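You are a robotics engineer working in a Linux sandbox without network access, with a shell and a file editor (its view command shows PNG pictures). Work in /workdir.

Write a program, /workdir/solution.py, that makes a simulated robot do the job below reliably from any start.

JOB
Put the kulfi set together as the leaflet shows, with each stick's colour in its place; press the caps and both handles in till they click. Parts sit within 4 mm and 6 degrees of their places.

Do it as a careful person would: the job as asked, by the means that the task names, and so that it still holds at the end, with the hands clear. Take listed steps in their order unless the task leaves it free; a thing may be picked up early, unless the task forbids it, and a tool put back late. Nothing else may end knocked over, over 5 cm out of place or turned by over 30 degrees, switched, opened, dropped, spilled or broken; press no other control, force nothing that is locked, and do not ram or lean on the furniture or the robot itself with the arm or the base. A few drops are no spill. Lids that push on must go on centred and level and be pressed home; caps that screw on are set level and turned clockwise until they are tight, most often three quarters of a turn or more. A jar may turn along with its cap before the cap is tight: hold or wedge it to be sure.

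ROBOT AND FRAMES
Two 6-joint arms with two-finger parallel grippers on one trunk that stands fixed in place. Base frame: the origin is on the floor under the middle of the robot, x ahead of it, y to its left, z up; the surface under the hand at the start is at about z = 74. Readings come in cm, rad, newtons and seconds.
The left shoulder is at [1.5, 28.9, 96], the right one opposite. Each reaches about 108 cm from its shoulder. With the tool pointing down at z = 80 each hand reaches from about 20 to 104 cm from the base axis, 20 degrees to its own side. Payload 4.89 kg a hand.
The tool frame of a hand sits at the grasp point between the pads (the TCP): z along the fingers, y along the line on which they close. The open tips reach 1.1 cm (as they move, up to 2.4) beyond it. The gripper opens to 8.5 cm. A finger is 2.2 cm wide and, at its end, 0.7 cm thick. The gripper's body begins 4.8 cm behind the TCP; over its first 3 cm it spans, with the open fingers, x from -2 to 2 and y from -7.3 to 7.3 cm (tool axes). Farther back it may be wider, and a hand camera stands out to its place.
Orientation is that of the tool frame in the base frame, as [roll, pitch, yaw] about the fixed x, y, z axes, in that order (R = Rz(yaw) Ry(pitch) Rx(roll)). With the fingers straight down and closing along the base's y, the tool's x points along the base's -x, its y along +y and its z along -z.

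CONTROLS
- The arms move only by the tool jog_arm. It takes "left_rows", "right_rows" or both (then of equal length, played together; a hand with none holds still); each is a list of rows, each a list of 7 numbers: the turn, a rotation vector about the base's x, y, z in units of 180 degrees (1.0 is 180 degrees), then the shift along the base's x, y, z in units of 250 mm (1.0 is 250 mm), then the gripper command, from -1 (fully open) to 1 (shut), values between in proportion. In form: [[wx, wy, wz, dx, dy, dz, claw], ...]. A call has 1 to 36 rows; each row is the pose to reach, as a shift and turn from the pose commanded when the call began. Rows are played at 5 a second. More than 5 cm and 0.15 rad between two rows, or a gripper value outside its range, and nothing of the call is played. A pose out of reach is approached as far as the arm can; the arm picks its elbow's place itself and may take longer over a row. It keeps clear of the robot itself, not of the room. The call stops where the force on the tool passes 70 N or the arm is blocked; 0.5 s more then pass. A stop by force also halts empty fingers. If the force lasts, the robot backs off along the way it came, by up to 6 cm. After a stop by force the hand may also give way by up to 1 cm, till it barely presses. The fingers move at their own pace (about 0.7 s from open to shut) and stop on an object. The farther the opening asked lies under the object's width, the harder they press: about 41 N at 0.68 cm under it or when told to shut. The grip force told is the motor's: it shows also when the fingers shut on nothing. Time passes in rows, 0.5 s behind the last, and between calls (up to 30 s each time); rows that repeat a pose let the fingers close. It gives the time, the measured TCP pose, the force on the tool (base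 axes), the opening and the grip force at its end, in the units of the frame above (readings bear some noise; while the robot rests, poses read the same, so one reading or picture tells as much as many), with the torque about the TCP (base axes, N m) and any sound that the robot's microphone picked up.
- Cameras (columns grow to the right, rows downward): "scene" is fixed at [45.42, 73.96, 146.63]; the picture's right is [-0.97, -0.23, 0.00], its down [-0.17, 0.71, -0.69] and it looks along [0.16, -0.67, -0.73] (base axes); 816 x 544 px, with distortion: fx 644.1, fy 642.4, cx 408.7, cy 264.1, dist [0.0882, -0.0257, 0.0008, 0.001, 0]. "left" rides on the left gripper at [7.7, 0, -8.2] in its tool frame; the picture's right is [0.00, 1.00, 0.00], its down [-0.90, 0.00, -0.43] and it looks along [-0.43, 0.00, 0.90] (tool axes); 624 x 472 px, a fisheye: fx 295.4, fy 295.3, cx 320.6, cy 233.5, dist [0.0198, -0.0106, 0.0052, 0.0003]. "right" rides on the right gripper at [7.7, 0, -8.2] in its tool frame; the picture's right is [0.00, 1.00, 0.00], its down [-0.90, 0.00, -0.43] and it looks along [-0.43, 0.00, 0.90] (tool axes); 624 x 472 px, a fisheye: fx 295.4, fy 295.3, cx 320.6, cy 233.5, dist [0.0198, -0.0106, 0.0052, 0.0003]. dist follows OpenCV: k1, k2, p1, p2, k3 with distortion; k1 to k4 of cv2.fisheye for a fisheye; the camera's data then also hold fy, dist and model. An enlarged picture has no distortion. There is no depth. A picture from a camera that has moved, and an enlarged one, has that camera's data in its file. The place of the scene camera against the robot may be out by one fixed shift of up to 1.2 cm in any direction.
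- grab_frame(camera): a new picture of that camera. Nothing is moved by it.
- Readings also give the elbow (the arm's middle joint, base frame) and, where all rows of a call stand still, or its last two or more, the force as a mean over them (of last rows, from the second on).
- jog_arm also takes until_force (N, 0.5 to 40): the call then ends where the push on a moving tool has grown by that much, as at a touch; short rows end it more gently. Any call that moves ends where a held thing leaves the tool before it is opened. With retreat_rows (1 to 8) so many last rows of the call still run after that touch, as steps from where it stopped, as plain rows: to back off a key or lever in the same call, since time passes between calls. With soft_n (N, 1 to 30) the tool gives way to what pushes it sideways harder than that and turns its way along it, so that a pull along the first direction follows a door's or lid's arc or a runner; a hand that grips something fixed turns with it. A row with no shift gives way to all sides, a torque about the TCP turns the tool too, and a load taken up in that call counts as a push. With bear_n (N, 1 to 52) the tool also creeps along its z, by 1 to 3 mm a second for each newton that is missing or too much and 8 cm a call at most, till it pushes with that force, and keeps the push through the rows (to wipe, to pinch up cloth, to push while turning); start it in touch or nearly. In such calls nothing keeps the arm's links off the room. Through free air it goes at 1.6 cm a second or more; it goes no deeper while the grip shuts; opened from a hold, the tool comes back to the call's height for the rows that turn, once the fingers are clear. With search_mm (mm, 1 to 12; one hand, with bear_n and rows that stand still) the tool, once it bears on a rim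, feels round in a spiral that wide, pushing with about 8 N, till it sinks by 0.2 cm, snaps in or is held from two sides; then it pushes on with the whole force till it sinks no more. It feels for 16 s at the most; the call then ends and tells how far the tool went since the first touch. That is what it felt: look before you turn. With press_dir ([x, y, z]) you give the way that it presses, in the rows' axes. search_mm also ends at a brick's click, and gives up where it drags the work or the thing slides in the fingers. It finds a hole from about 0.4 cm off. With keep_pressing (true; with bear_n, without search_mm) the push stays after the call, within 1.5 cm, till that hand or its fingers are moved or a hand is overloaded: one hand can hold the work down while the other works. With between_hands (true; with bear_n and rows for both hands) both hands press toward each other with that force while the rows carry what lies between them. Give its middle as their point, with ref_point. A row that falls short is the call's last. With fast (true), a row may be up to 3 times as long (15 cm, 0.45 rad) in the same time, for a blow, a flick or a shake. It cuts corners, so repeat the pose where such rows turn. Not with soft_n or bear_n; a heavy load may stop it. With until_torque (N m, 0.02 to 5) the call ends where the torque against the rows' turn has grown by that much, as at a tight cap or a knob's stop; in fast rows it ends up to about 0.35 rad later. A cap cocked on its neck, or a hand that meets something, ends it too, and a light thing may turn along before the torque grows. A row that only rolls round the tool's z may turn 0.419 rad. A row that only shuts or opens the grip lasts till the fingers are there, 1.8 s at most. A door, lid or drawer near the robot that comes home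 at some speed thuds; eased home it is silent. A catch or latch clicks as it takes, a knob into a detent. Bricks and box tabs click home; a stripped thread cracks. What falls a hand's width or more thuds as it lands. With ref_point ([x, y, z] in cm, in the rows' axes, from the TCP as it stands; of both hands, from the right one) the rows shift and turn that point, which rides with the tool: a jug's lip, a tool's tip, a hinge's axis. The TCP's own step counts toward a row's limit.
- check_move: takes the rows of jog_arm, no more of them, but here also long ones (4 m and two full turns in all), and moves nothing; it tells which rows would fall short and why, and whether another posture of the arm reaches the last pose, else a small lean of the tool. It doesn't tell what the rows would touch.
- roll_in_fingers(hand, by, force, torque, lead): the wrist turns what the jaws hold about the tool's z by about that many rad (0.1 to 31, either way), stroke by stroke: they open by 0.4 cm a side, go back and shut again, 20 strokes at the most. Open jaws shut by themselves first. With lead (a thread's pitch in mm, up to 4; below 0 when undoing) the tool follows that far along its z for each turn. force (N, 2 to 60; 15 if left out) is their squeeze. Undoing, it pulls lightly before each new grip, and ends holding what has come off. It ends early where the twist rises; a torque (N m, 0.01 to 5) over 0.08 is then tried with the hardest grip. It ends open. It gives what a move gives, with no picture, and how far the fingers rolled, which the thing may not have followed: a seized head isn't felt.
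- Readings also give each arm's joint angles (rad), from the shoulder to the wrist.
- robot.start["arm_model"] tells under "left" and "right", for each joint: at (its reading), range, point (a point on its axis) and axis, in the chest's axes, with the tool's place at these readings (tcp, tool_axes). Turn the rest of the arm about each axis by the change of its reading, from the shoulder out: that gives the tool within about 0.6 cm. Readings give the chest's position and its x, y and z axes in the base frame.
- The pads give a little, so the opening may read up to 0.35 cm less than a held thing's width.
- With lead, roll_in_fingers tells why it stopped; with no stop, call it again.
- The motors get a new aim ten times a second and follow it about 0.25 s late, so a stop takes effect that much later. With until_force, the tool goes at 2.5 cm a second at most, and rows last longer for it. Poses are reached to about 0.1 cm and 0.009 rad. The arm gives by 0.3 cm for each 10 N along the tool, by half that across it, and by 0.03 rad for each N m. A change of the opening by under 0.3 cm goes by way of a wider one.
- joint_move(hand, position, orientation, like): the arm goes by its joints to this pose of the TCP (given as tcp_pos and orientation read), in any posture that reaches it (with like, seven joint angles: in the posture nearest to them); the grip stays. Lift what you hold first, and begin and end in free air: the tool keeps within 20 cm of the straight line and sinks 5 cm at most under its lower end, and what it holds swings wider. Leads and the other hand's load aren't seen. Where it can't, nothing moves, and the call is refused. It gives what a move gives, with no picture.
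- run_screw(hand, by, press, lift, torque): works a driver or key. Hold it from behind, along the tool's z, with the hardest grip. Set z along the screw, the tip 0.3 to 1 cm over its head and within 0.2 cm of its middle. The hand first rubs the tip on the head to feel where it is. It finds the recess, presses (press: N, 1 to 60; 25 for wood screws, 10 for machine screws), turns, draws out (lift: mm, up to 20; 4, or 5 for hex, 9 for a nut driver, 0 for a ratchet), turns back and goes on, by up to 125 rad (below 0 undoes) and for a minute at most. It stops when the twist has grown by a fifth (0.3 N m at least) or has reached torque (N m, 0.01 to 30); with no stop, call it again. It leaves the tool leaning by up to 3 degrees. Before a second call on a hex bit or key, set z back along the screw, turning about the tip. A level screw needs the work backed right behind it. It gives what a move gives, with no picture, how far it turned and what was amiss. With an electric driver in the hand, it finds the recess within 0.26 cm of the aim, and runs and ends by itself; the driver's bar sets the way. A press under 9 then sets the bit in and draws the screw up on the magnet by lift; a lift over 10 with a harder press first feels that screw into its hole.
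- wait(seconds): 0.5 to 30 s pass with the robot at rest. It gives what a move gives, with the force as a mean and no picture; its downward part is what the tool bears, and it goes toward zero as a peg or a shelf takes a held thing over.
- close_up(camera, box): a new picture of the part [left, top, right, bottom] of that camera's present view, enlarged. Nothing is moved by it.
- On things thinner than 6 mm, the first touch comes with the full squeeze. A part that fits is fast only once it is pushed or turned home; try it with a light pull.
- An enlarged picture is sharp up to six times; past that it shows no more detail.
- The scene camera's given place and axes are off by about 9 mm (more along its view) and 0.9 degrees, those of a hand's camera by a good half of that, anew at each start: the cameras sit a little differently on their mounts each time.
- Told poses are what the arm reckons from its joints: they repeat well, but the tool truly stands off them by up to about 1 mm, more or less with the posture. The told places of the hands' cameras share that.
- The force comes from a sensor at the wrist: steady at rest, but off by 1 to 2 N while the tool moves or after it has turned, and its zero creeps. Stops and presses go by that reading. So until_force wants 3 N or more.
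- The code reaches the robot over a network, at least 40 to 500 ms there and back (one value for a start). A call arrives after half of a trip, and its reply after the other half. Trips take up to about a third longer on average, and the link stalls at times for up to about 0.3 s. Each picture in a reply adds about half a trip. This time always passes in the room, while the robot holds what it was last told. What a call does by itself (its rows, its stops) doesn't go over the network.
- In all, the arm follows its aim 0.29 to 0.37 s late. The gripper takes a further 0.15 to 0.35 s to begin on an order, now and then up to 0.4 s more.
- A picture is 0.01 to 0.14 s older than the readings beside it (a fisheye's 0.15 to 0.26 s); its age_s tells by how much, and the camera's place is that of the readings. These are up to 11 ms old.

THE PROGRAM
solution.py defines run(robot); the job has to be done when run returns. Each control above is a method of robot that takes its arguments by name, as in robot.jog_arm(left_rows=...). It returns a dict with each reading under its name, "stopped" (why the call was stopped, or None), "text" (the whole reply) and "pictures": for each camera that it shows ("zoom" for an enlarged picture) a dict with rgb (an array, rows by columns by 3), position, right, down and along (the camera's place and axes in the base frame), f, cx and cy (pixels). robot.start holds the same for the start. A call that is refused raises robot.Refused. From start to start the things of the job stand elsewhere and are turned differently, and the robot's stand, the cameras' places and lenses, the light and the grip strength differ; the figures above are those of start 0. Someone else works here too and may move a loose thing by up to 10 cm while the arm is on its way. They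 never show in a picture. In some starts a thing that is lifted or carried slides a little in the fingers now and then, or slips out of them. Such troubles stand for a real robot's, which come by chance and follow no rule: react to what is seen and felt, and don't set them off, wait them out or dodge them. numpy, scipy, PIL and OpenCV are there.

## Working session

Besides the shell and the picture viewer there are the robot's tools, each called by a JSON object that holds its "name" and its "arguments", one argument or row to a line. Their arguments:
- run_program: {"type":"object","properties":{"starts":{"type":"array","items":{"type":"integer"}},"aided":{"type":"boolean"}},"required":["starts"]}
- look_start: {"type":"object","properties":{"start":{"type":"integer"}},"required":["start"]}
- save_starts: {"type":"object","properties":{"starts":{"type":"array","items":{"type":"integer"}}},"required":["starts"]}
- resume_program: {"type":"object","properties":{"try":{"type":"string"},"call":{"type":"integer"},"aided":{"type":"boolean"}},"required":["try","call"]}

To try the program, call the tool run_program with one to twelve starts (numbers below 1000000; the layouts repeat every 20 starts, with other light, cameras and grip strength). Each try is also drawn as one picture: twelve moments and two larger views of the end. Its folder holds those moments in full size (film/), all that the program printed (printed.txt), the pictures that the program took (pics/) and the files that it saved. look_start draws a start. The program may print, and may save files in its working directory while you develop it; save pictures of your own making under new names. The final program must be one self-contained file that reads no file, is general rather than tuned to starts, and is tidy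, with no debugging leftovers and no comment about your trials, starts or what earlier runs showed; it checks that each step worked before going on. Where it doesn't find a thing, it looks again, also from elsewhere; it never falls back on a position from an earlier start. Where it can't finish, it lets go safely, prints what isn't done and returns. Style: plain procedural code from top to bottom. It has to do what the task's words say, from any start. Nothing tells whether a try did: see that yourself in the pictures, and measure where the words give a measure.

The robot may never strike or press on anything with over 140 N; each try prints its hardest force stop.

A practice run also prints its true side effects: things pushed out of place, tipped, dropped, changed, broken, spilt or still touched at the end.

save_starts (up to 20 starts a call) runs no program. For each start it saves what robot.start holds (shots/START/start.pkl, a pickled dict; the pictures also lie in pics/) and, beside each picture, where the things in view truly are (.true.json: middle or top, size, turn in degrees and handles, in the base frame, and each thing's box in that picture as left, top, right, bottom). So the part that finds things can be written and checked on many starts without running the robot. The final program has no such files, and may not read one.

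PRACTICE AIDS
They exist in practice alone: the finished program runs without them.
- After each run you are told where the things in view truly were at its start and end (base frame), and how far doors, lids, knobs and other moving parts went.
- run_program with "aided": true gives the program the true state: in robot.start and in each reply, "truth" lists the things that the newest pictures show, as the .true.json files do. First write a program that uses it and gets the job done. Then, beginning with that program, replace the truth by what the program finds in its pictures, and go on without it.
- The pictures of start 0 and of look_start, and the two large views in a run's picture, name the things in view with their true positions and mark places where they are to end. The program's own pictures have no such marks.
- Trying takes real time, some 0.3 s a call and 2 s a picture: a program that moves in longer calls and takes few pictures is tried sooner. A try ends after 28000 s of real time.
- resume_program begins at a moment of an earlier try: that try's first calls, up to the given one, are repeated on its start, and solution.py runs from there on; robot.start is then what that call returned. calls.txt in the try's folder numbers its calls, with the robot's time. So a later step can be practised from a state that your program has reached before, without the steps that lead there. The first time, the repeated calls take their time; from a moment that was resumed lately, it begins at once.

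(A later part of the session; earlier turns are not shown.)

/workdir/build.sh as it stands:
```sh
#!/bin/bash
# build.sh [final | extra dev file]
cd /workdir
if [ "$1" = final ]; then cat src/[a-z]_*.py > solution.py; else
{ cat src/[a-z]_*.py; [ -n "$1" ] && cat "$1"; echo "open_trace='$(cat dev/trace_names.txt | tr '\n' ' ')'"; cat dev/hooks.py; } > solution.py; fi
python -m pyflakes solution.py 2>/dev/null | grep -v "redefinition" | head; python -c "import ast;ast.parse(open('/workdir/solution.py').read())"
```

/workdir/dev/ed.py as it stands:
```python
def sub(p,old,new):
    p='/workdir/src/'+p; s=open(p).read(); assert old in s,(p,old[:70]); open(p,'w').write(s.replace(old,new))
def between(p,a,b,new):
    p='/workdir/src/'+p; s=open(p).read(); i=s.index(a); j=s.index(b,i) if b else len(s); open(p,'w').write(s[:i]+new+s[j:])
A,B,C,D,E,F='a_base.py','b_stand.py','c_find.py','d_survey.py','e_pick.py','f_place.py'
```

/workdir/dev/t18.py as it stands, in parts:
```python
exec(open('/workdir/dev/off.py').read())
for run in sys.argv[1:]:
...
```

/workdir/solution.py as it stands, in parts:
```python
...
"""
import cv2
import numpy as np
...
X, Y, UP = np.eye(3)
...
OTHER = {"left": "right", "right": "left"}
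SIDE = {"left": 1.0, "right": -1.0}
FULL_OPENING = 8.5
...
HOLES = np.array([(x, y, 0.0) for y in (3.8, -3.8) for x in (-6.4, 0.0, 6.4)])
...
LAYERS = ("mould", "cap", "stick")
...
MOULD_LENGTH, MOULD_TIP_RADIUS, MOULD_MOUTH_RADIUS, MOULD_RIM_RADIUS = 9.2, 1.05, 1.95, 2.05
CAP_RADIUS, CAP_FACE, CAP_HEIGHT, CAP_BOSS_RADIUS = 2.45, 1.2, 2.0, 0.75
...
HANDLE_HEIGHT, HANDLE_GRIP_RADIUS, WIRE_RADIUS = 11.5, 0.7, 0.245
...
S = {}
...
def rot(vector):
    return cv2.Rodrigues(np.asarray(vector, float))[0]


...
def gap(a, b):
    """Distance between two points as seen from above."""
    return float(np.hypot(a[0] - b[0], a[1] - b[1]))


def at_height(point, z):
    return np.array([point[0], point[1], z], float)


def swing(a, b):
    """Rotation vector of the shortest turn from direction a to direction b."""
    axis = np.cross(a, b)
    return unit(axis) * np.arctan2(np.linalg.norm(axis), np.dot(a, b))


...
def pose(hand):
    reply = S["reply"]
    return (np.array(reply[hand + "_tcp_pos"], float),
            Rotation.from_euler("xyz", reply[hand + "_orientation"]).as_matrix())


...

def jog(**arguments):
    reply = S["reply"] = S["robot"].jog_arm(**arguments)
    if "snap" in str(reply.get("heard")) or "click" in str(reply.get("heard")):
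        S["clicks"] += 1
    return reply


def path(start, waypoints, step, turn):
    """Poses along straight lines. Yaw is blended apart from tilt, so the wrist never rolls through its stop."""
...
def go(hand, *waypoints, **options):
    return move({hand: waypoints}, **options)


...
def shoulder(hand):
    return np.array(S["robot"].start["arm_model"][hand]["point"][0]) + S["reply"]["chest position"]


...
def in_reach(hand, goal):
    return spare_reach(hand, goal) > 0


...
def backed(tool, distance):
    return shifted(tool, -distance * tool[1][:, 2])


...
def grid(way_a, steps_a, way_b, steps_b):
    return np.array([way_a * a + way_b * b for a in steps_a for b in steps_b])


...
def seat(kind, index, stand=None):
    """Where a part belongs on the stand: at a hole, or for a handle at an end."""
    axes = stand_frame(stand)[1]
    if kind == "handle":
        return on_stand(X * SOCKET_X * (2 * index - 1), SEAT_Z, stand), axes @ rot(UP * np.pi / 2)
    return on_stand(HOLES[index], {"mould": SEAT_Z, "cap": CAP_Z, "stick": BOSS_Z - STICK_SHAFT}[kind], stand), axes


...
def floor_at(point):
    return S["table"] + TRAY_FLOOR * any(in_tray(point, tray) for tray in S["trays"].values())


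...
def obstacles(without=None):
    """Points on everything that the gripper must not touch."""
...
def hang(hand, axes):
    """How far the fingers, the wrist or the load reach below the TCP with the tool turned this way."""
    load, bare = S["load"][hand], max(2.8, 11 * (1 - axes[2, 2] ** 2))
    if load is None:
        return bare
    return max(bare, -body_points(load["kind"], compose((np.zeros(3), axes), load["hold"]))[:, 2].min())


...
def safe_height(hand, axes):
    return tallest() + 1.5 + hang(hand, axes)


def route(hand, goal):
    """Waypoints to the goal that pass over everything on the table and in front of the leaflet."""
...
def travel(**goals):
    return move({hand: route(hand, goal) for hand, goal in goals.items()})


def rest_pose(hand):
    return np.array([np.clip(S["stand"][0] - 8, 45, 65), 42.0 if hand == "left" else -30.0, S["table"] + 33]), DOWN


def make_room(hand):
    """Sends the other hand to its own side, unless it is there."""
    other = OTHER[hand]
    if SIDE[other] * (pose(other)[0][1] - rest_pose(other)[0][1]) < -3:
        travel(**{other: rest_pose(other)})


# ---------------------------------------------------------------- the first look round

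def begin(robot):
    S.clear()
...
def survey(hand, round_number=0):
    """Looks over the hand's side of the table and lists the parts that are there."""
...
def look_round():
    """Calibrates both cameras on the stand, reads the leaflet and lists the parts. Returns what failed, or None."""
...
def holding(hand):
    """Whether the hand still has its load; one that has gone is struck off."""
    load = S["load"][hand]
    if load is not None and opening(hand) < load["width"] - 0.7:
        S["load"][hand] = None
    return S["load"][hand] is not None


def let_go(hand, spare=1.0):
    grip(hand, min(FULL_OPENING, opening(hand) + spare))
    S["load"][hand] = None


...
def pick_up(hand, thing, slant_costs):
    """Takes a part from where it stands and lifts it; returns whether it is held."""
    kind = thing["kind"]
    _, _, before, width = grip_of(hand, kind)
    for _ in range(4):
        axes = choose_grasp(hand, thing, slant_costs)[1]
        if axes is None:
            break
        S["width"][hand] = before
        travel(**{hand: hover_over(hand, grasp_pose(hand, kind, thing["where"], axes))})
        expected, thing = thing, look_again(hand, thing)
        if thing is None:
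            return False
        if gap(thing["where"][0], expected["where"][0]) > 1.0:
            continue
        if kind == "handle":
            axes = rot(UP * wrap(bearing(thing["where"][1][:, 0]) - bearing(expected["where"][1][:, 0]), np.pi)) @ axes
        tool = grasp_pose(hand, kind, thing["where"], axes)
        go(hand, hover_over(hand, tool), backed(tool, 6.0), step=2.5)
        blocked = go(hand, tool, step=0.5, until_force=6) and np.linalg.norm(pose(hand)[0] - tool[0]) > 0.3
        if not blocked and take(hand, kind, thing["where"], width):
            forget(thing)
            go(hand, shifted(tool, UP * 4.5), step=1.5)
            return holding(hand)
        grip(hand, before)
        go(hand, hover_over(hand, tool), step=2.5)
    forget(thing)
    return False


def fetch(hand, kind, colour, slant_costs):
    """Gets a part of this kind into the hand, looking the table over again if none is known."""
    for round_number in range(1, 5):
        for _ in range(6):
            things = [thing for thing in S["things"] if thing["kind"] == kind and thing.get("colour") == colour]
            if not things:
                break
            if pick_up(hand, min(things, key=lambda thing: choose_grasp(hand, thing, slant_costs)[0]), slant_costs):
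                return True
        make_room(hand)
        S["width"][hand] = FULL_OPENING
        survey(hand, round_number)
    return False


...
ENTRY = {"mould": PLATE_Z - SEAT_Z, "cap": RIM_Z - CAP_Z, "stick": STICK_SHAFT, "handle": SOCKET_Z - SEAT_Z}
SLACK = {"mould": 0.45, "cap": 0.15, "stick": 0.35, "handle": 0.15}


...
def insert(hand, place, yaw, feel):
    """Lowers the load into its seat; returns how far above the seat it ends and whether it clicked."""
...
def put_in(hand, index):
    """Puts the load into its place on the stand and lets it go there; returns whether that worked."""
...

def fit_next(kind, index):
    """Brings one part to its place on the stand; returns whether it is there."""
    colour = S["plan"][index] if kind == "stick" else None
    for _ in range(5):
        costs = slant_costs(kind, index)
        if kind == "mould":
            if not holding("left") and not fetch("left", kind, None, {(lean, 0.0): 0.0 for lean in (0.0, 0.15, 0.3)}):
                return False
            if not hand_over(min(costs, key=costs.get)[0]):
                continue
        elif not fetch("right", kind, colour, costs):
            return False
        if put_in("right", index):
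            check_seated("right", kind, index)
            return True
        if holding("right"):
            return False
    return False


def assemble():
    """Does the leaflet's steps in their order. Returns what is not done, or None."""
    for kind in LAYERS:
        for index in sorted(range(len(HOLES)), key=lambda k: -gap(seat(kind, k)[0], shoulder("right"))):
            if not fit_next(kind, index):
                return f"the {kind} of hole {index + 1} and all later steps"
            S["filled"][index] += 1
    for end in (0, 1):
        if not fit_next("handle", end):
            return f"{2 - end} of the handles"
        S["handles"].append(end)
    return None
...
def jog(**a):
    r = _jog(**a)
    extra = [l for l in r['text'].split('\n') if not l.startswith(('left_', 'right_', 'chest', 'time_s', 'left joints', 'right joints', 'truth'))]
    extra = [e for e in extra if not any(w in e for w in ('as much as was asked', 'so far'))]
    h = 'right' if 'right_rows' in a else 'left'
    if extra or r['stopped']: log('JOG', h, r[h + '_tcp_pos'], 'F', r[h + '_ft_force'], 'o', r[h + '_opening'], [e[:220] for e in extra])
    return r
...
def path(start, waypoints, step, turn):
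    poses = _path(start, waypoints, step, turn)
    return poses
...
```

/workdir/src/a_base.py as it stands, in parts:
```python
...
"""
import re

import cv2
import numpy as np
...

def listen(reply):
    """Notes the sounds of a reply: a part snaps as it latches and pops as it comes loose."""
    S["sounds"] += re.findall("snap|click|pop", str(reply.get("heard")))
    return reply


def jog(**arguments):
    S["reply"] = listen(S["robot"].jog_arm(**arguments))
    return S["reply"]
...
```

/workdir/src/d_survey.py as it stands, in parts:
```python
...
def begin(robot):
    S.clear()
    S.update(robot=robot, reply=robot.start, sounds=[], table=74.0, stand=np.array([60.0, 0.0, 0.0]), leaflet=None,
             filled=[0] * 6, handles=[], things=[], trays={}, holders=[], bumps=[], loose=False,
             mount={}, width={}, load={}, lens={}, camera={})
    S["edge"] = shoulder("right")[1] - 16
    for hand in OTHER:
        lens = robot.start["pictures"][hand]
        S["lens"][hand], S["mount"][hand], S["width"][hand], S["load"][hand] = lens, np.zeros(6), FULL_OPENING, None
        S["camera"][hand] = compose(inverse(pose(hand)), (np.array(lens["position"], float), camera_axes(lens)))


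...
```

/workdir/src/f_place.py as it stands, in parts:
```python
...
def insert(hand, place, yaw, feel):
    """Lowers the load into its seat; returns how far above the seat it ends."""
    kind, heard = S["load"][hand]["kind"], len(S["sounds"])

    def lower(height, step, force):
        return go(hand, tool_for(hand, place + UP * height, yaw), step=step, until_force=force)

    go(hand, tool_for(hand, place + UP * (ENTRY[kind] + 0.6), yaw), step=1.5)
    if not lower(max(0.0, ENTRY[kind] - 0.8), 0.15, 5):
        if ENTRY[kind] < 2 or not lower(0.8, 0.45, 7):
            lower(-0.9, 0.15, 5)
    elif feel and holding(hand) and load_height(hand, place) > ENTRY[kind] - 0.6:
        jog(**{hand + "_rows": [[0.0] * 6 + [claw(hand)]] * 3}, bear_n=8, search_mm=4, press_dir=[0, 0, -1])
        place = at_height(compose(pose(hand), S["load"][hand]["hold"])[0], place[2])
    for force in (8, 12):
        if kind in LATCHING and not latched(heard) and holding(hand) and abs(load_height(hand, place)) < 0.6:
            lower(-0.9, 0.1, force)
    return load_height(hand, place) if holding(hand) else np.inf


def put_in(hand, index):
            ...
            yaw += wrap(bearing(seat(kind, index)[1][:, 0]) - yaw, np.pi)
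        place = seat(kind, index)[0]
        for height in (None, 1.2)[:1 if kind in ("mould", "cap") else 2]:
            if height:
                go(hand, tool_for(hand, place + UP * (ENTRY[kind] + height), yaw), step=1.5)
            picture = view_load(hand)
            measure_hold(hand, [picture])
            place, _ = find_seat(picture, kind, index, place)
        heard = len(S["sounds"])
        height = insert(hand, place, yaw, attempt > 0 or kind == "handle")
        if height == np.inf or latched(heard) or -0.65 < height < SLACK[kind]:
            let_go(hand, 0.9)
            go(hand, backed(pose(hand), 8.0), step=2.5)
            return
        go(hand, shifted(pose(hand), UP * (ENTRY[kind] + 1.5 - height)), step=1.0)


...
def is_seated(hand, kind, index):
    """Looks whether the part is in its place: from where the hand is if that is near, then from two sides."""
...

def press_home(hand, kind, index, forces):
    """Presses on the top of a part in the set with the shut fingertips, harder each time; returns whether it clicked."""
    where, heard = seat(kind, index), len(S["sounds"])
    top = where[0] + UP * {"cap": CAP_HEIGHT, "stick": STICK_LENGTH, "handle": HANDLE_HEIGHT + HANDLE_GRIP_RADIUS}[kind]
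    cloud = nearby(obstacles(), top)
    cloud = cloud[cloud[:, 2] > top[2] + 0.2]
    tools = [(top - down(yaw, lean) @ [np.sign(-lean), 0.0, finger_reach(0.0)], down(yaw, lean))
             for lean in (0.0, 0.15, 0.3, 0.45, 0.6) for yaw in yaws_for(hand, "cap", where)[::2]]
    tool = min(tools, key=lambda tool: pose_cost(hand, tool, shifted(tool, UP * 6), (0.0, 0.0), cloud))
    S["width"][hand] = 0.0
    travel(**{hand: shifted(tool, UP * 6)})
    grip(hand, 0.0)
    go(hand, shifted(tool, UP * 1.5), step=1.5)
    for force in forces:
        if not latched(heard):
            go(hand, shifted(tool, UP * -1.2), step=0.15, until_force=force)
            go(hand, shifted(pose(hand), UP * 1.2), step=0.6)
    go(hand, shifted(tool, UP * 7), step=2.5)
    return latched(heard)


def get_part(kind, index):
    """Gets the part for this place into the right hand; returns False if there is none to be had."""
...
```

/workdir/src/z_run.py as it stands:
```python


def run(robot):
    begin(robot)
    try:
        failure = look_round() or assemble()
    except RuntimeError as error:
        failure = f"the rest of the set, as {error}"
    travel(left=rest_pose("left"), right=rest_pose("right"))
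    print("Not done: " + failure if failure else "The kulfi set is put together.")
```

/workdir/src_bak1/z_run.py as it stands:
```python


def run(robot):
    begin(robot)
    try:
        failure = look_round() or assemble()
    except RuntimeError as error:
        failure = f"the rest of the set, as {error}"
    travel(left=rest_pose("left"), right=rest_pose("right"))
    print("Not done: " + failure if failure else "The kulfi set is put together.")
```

```bash
cd /workdir && cat runs/*/trace.txt 2>/dev/null | grep -o "heard: [a-z, ]*" | sort | uniq -c; cat > /tmp/e2.py <<'EOF'
import sys; sys.path.insert(0,'/workdir/dev')
from ed import *
sub(A,'import re\n\nimport cv2','import cv2')
between(A,'def listen(reply):','def jog(','''def listen(reply):
    """Counts the parts that are latched: one snaps as it takes and pops as it comes loose."""
    heard = str(reply.get("heard"))
    S["latched"] += ("snap" in heard or "click" in heard) - ("pop" in heard)
    return reply


''')
sub(D,'sounds=[], table','latched=0, table')
sub(D,' loose=False,','')
sub(F,'''SLACK = {"mould": 0.45, "cap": 0.15, "stick": 0.35, "handle": 0.15}
''','''SLACK = {"mould": 0.45, "cap": 0.3, "stick": 0.35, "handle": 0.6}
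# The height on a part at which its place is checked.
TOP = {"mould": MOULD_LENGTH, "cap": CAP_FACE, "stick": 8.0, "handle": HANDLE_HEIGHT}
LATCHING = ("cap", "handle")
''')
sub(F,'kind, heard = S["load"][hand]["kind"], len(S["sounds"])','kind, latched = S["load"][hand]["kind"], S["latched"]')
sub(F,'kind in LATCHING and not latched(heard) and holding','kind in LATCHING and S["latched"] <= latched and holding')
sub(F,'''        heard = len(S["sounds"])
        height = insert''','''        latched = S["latched"]
        height = insert''')
sub(F,'height == np.inf or latched(heard) or','height == np.inf or S["latched"] > latched or')
sub(F,'def press_home(hand, kind, index, forces):','def press_home(hand, kind, index):')
sub(F,'harder each time; returns whether it clicked.','harder each time until it clicks.')
sub(F,'where, heard = seat(kind, index), len(S["sounds"])','where, latched = seat(kind, index), S["latched"]')
sub(F,'''    for force in forces:
        if not latched(heard):''','''    for force in (8, 14, 22):
        if S["latched"] <= latched:''')
sub(F,'''step=2.5)
    return latched(heard)
''','''step=2.5)


def press_all():
    """Presses the handles and the caps, these through their sticks once they are in, while a click is missing."""
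    parts = [("handle", end) for end in S["handles"]]
    parts += [(LAYERS[filled - 1], index) for index, filled in enumerate(S["filled"]) if filled > 1]
    for kind, index in parts:
        if S["latched"] < len(parts) and is_seated("right", kind, index):
            press_home("right", kind, index)
    return S["latched"] >= len(parts)
''')
between(F,'def fit_next(',None,'''def fit_next(kind, index):
    """Brings one part to its place on the stand and presses it in if it latches; returns whether it is there."""
    latched = S["latched"]
    for attempt in range(7):
        try:
            if attempt and not holding("right") and is_seated("right", kind, index):
                if kind in LATCHING and S["latched"] <= latched:
                    press_home("right", kind, index)
                return True
            if not holding("right") and not get_part(kind, index):
                return False
            put_in("right", index)
        except RuntimeError:
            recover()
    return False


def assemble():
    """Does the leaflet's steps in their order. Returns what is not done, or None."""
    for kind in LAYERS:
        for index in sorted(range(len(HOLES)), key=lambda k: -gap(seat(kind, k)[0], shoulder("right"))):
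            if not fit_next(kind, index):
                return f"the {kind} of hole {index + 1} and all later steps"
            S["filled"][index] += 1
        press_all()
    for end in (0, 1):
        if not fit_next("handle", end):
            return f"{2 - end} of the handles"
        S["handles"].append(end)
    return None if press_all() else "the click of a cap or a handle"
''')
sub(D,'''

# ---------------------------------------------------------------- the first look round''','''

def recover():
    """Lifts the hands after a move was stopped, and takes each back to its rest by its joints."""
    for hand in OTHER:
        place, axes = pose(hand)
        go(hand, (at_height(place, max(place[2] + 1, safe_height(hand, axes) + 4)), axes), step=1.0, until_force=15)
    for hand in sorted(OTHER, key=lambda hand: -SIDE[hand] * pose(hand)[0][1]):
        place, axes = rest_pose(hand)
        try:
            S["reply"] = listen(S["robot"].joint_move(
                hand=hand, position=place.tolist(), orientation=Rotation.from_matrix(axes).as_euler("xyz").tolist(),
                like=list(S["robot"].start[hand + "_joint angles"])))
        except S["robot"].Refused:
            go(hand, *route(hand, (place, axes)), until_force=15)


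# ---------------------------------------------------------------- the first look round''')
sub(E,'''        S["width"][hand] = FULL_OPENING
        survey(hand, round_number)''','''        S["width"][hand] = FULL_OPENING
        survey(hand, round_number)''')
sub(E,'''def fetch(hand''','''def set_down(hand):
    """Lowers the load on to the freest spot of the hand's tray and lets it go there."""
    load, cloud = S["load"][hand], obstacles()
    middle = S["trays"].get(hand, rest_pose(hand)[0])
    axes = pose(hand)[1]
    axes = rot(swing(axes @ load["hold"][1][:, 2] * np.sign((axes @ load["hold"][1])[2, 2]), UP)) @ axes
    spots = at_height(middle, floor_at(middle) + hang(hand, axes)) + grid(X, np.arange(-10, 11, 2.0), Y, np.arange(-10, 11, 2.0))
    spot = max(spots, key=lambda spot: in_reach(hand, (spot, axes)) * np.hypot(*(cloud - spot)[:, :2].T).min())
    make_room(hand)
    travel(**{hand: (spot + UP * 4, axes)})
    go(hand, (spot - UP * 1.5, axes), step=0.3, until_force=4)
    let_go(hand, 1.5)
    go(hand, backed(pose(hand), 6.0), step=1.5)


def fetch(hand''')
open('/workdir/src/z_run.py','w').write('''

def finish():
    """Sets down whatever is still held and takes both hands clear of the set."""
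    for hand in OTHER:
        if holding(hand):
            set_down(hand)
    travel(left=rest_pose("left"), right=rest_pose("right"))


def run(robot):
    begin(robot)
    try:
        failure = look_round() or assemble()
    except (RuntimeError, robot.Refused) as error:
        failure = f"the rest of the set ({error})"
    try:
        finish()
    except (RuntimeError, robot.Refused):
        recover()
    print("Not done: " + failure if failure else "The kulfi set is put together.")
''')
EOF
python /tmp/e2.py && echo "fit_mount find_plan survey look_again take pick_up measure_hold hand_over track_stand find_seat insert put_in shows_seated press_home recover set_down fit_next" > dev/trace_names.txt && ./build.sh && grep -n "clicks\|sounds\|check_seated" solution.py; python - <<'EOF'
import pickle
d=pickle.load(open('/workdir/shots/0/start.pkl','rb')); print(list(d.keys()))
EOF
```

```text
      4 heard: pop
     61 heard: snap
      3 heard: thud
      1 heard: thud, thud
1670:    """Presses on the top of a part in the set with the shut fingertips, harder each time until it clicks."""
['stopped', 'text', 'time_s', 'left_tcp_pos', 'left_orientation', 'left_ft_force', 'left_torque', 'left_opening', 'left_grasp_force', 'left_joint angles', 'left_elbow', 'right_tcp_pos', 'right_orientation', 'right_ft_force', 'right_torque', 'right_opening', 'right_grasp_force', 'right_joint angles', 'right_elbow', 'chest position', 'chest axes', 'pictures', 'arm_model']
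```

```bash
cd /workdir && python - <<'EOF'
import sys; sys.path.insert(0,'/workdir/dev')
from ed import *
sub(A,'("snap" in heard or "click" in heard) - ("pop" in heard)','heard.count("snap") + heard.count("click") - heard.count("pop")')
EOF
./build.sh; grep -B3 -A1 thud runs/*/trace.txt | cut -c1-220 | head -30
```

```text
runs/008_start1/trace.txt-[362 #177] JOG right [68.53, -4.01, 98.84] F [0.4, -0.2, 0.2] o 6.05 ['right hand out of reach, approached as far as the arm can: row 2 (row 2: joint 3 at its end (1 is at the shoulder); short b
runs/008_start1/trace.txt-[364 #178] take (right mould ([61.88, 35.74, 96.36] z[0.005, -0.008, -1.0]) 4.06) -> False None
runs/008_start1/trace.txt-[368 #180] hand_over () -> False 
runs/008_start1/trace.txt:[375 #182] JOG left [78.23, 34.37, 103.95] F [-0.3, 0.6, -0.1] o 8.53 ['heard: thud']
runs/008_start1/trace.txt-[375 #183] find_tray (<pic 53> [78.23, 33.74, 112.81] 22) -> [72.23, 35.34, -0.09] 
--
runs/009_start1/trace.txt-[394 #178] JOG right [70.61, -12.35, 101.83] F [0.3, 0.7, 1.6] o 5.97 ['the right forearm leant on something, up to 12 N', 'hardest press of base, trunk or arm so far: 111 N', 'stops so far: 6']
runs/009_start1/trace.txt-[394 #178] hand_over () -> False 
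runs/009_start1/trace.txt-[399 #179] JOG right [65.04, -32.99, 106.95] F [2.1, -0.4, 1.1] o 5.97 ['hardest press of base, trunk or arm so far: 111 N', 'stops so far: 6']
runs/009_start1/trace.txt:[401 #180] JOG left [78.26, 34.37, 103.95] F [-0.1, -0.2, 0.1] o 8.53 ['heard: thud', 'hardest press of base, trunk or arm so far: 111 N', 'stops so far: 6']
runs/009_start1/trace.txt-[401 #181] find_tray (<pic 48> [78.17, 33.68, 112.77] 22) -> [72.17, 35.28, -0.09] 
--
runs/011_start9/trace.txt-[93 #52] choose_yaw (right handle 0 ([-0.01, 3.4, 12.01] z[0.002, -0.296, -0.955])) -> (1.06 1.59) 
runs/011_start9/trace.txt-[93 #52] REACH right -1.9 [[88.2, 7.1, 100.7]] ['assemble', 'run', 'run']
runs/011_start9/trace.txt-[97 #53] JOG right [86.76, 6.46, 100.95] F [-0.3, 1.2, -4.6] o 1.32 ['right hand out of reach, approached as far as the arm can: row 14 (row 14: joint 3 at its end (1 is at the shoulder); short 
runs/011_start9/trace.txt:[107 #59] JOG right [50.0, -10.04, 88.01] F [0.1, 0.0, 0.0] o 4.32 ['heard: thud, thud']
runs/011_start9/trace.txt:[109 #60] JOG right [50.06, -9.99, 97.99] F [0.3, 0.0, -0.8] o 4.32 ['heard: thud']
runs/011_start9/trace.txt-[109 #60] choose_yaw (right handle 1 ([0.0, 0.0, 12.5] z[0.0, 0.0, -1.0])) -> (0.27 1.59) 
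```

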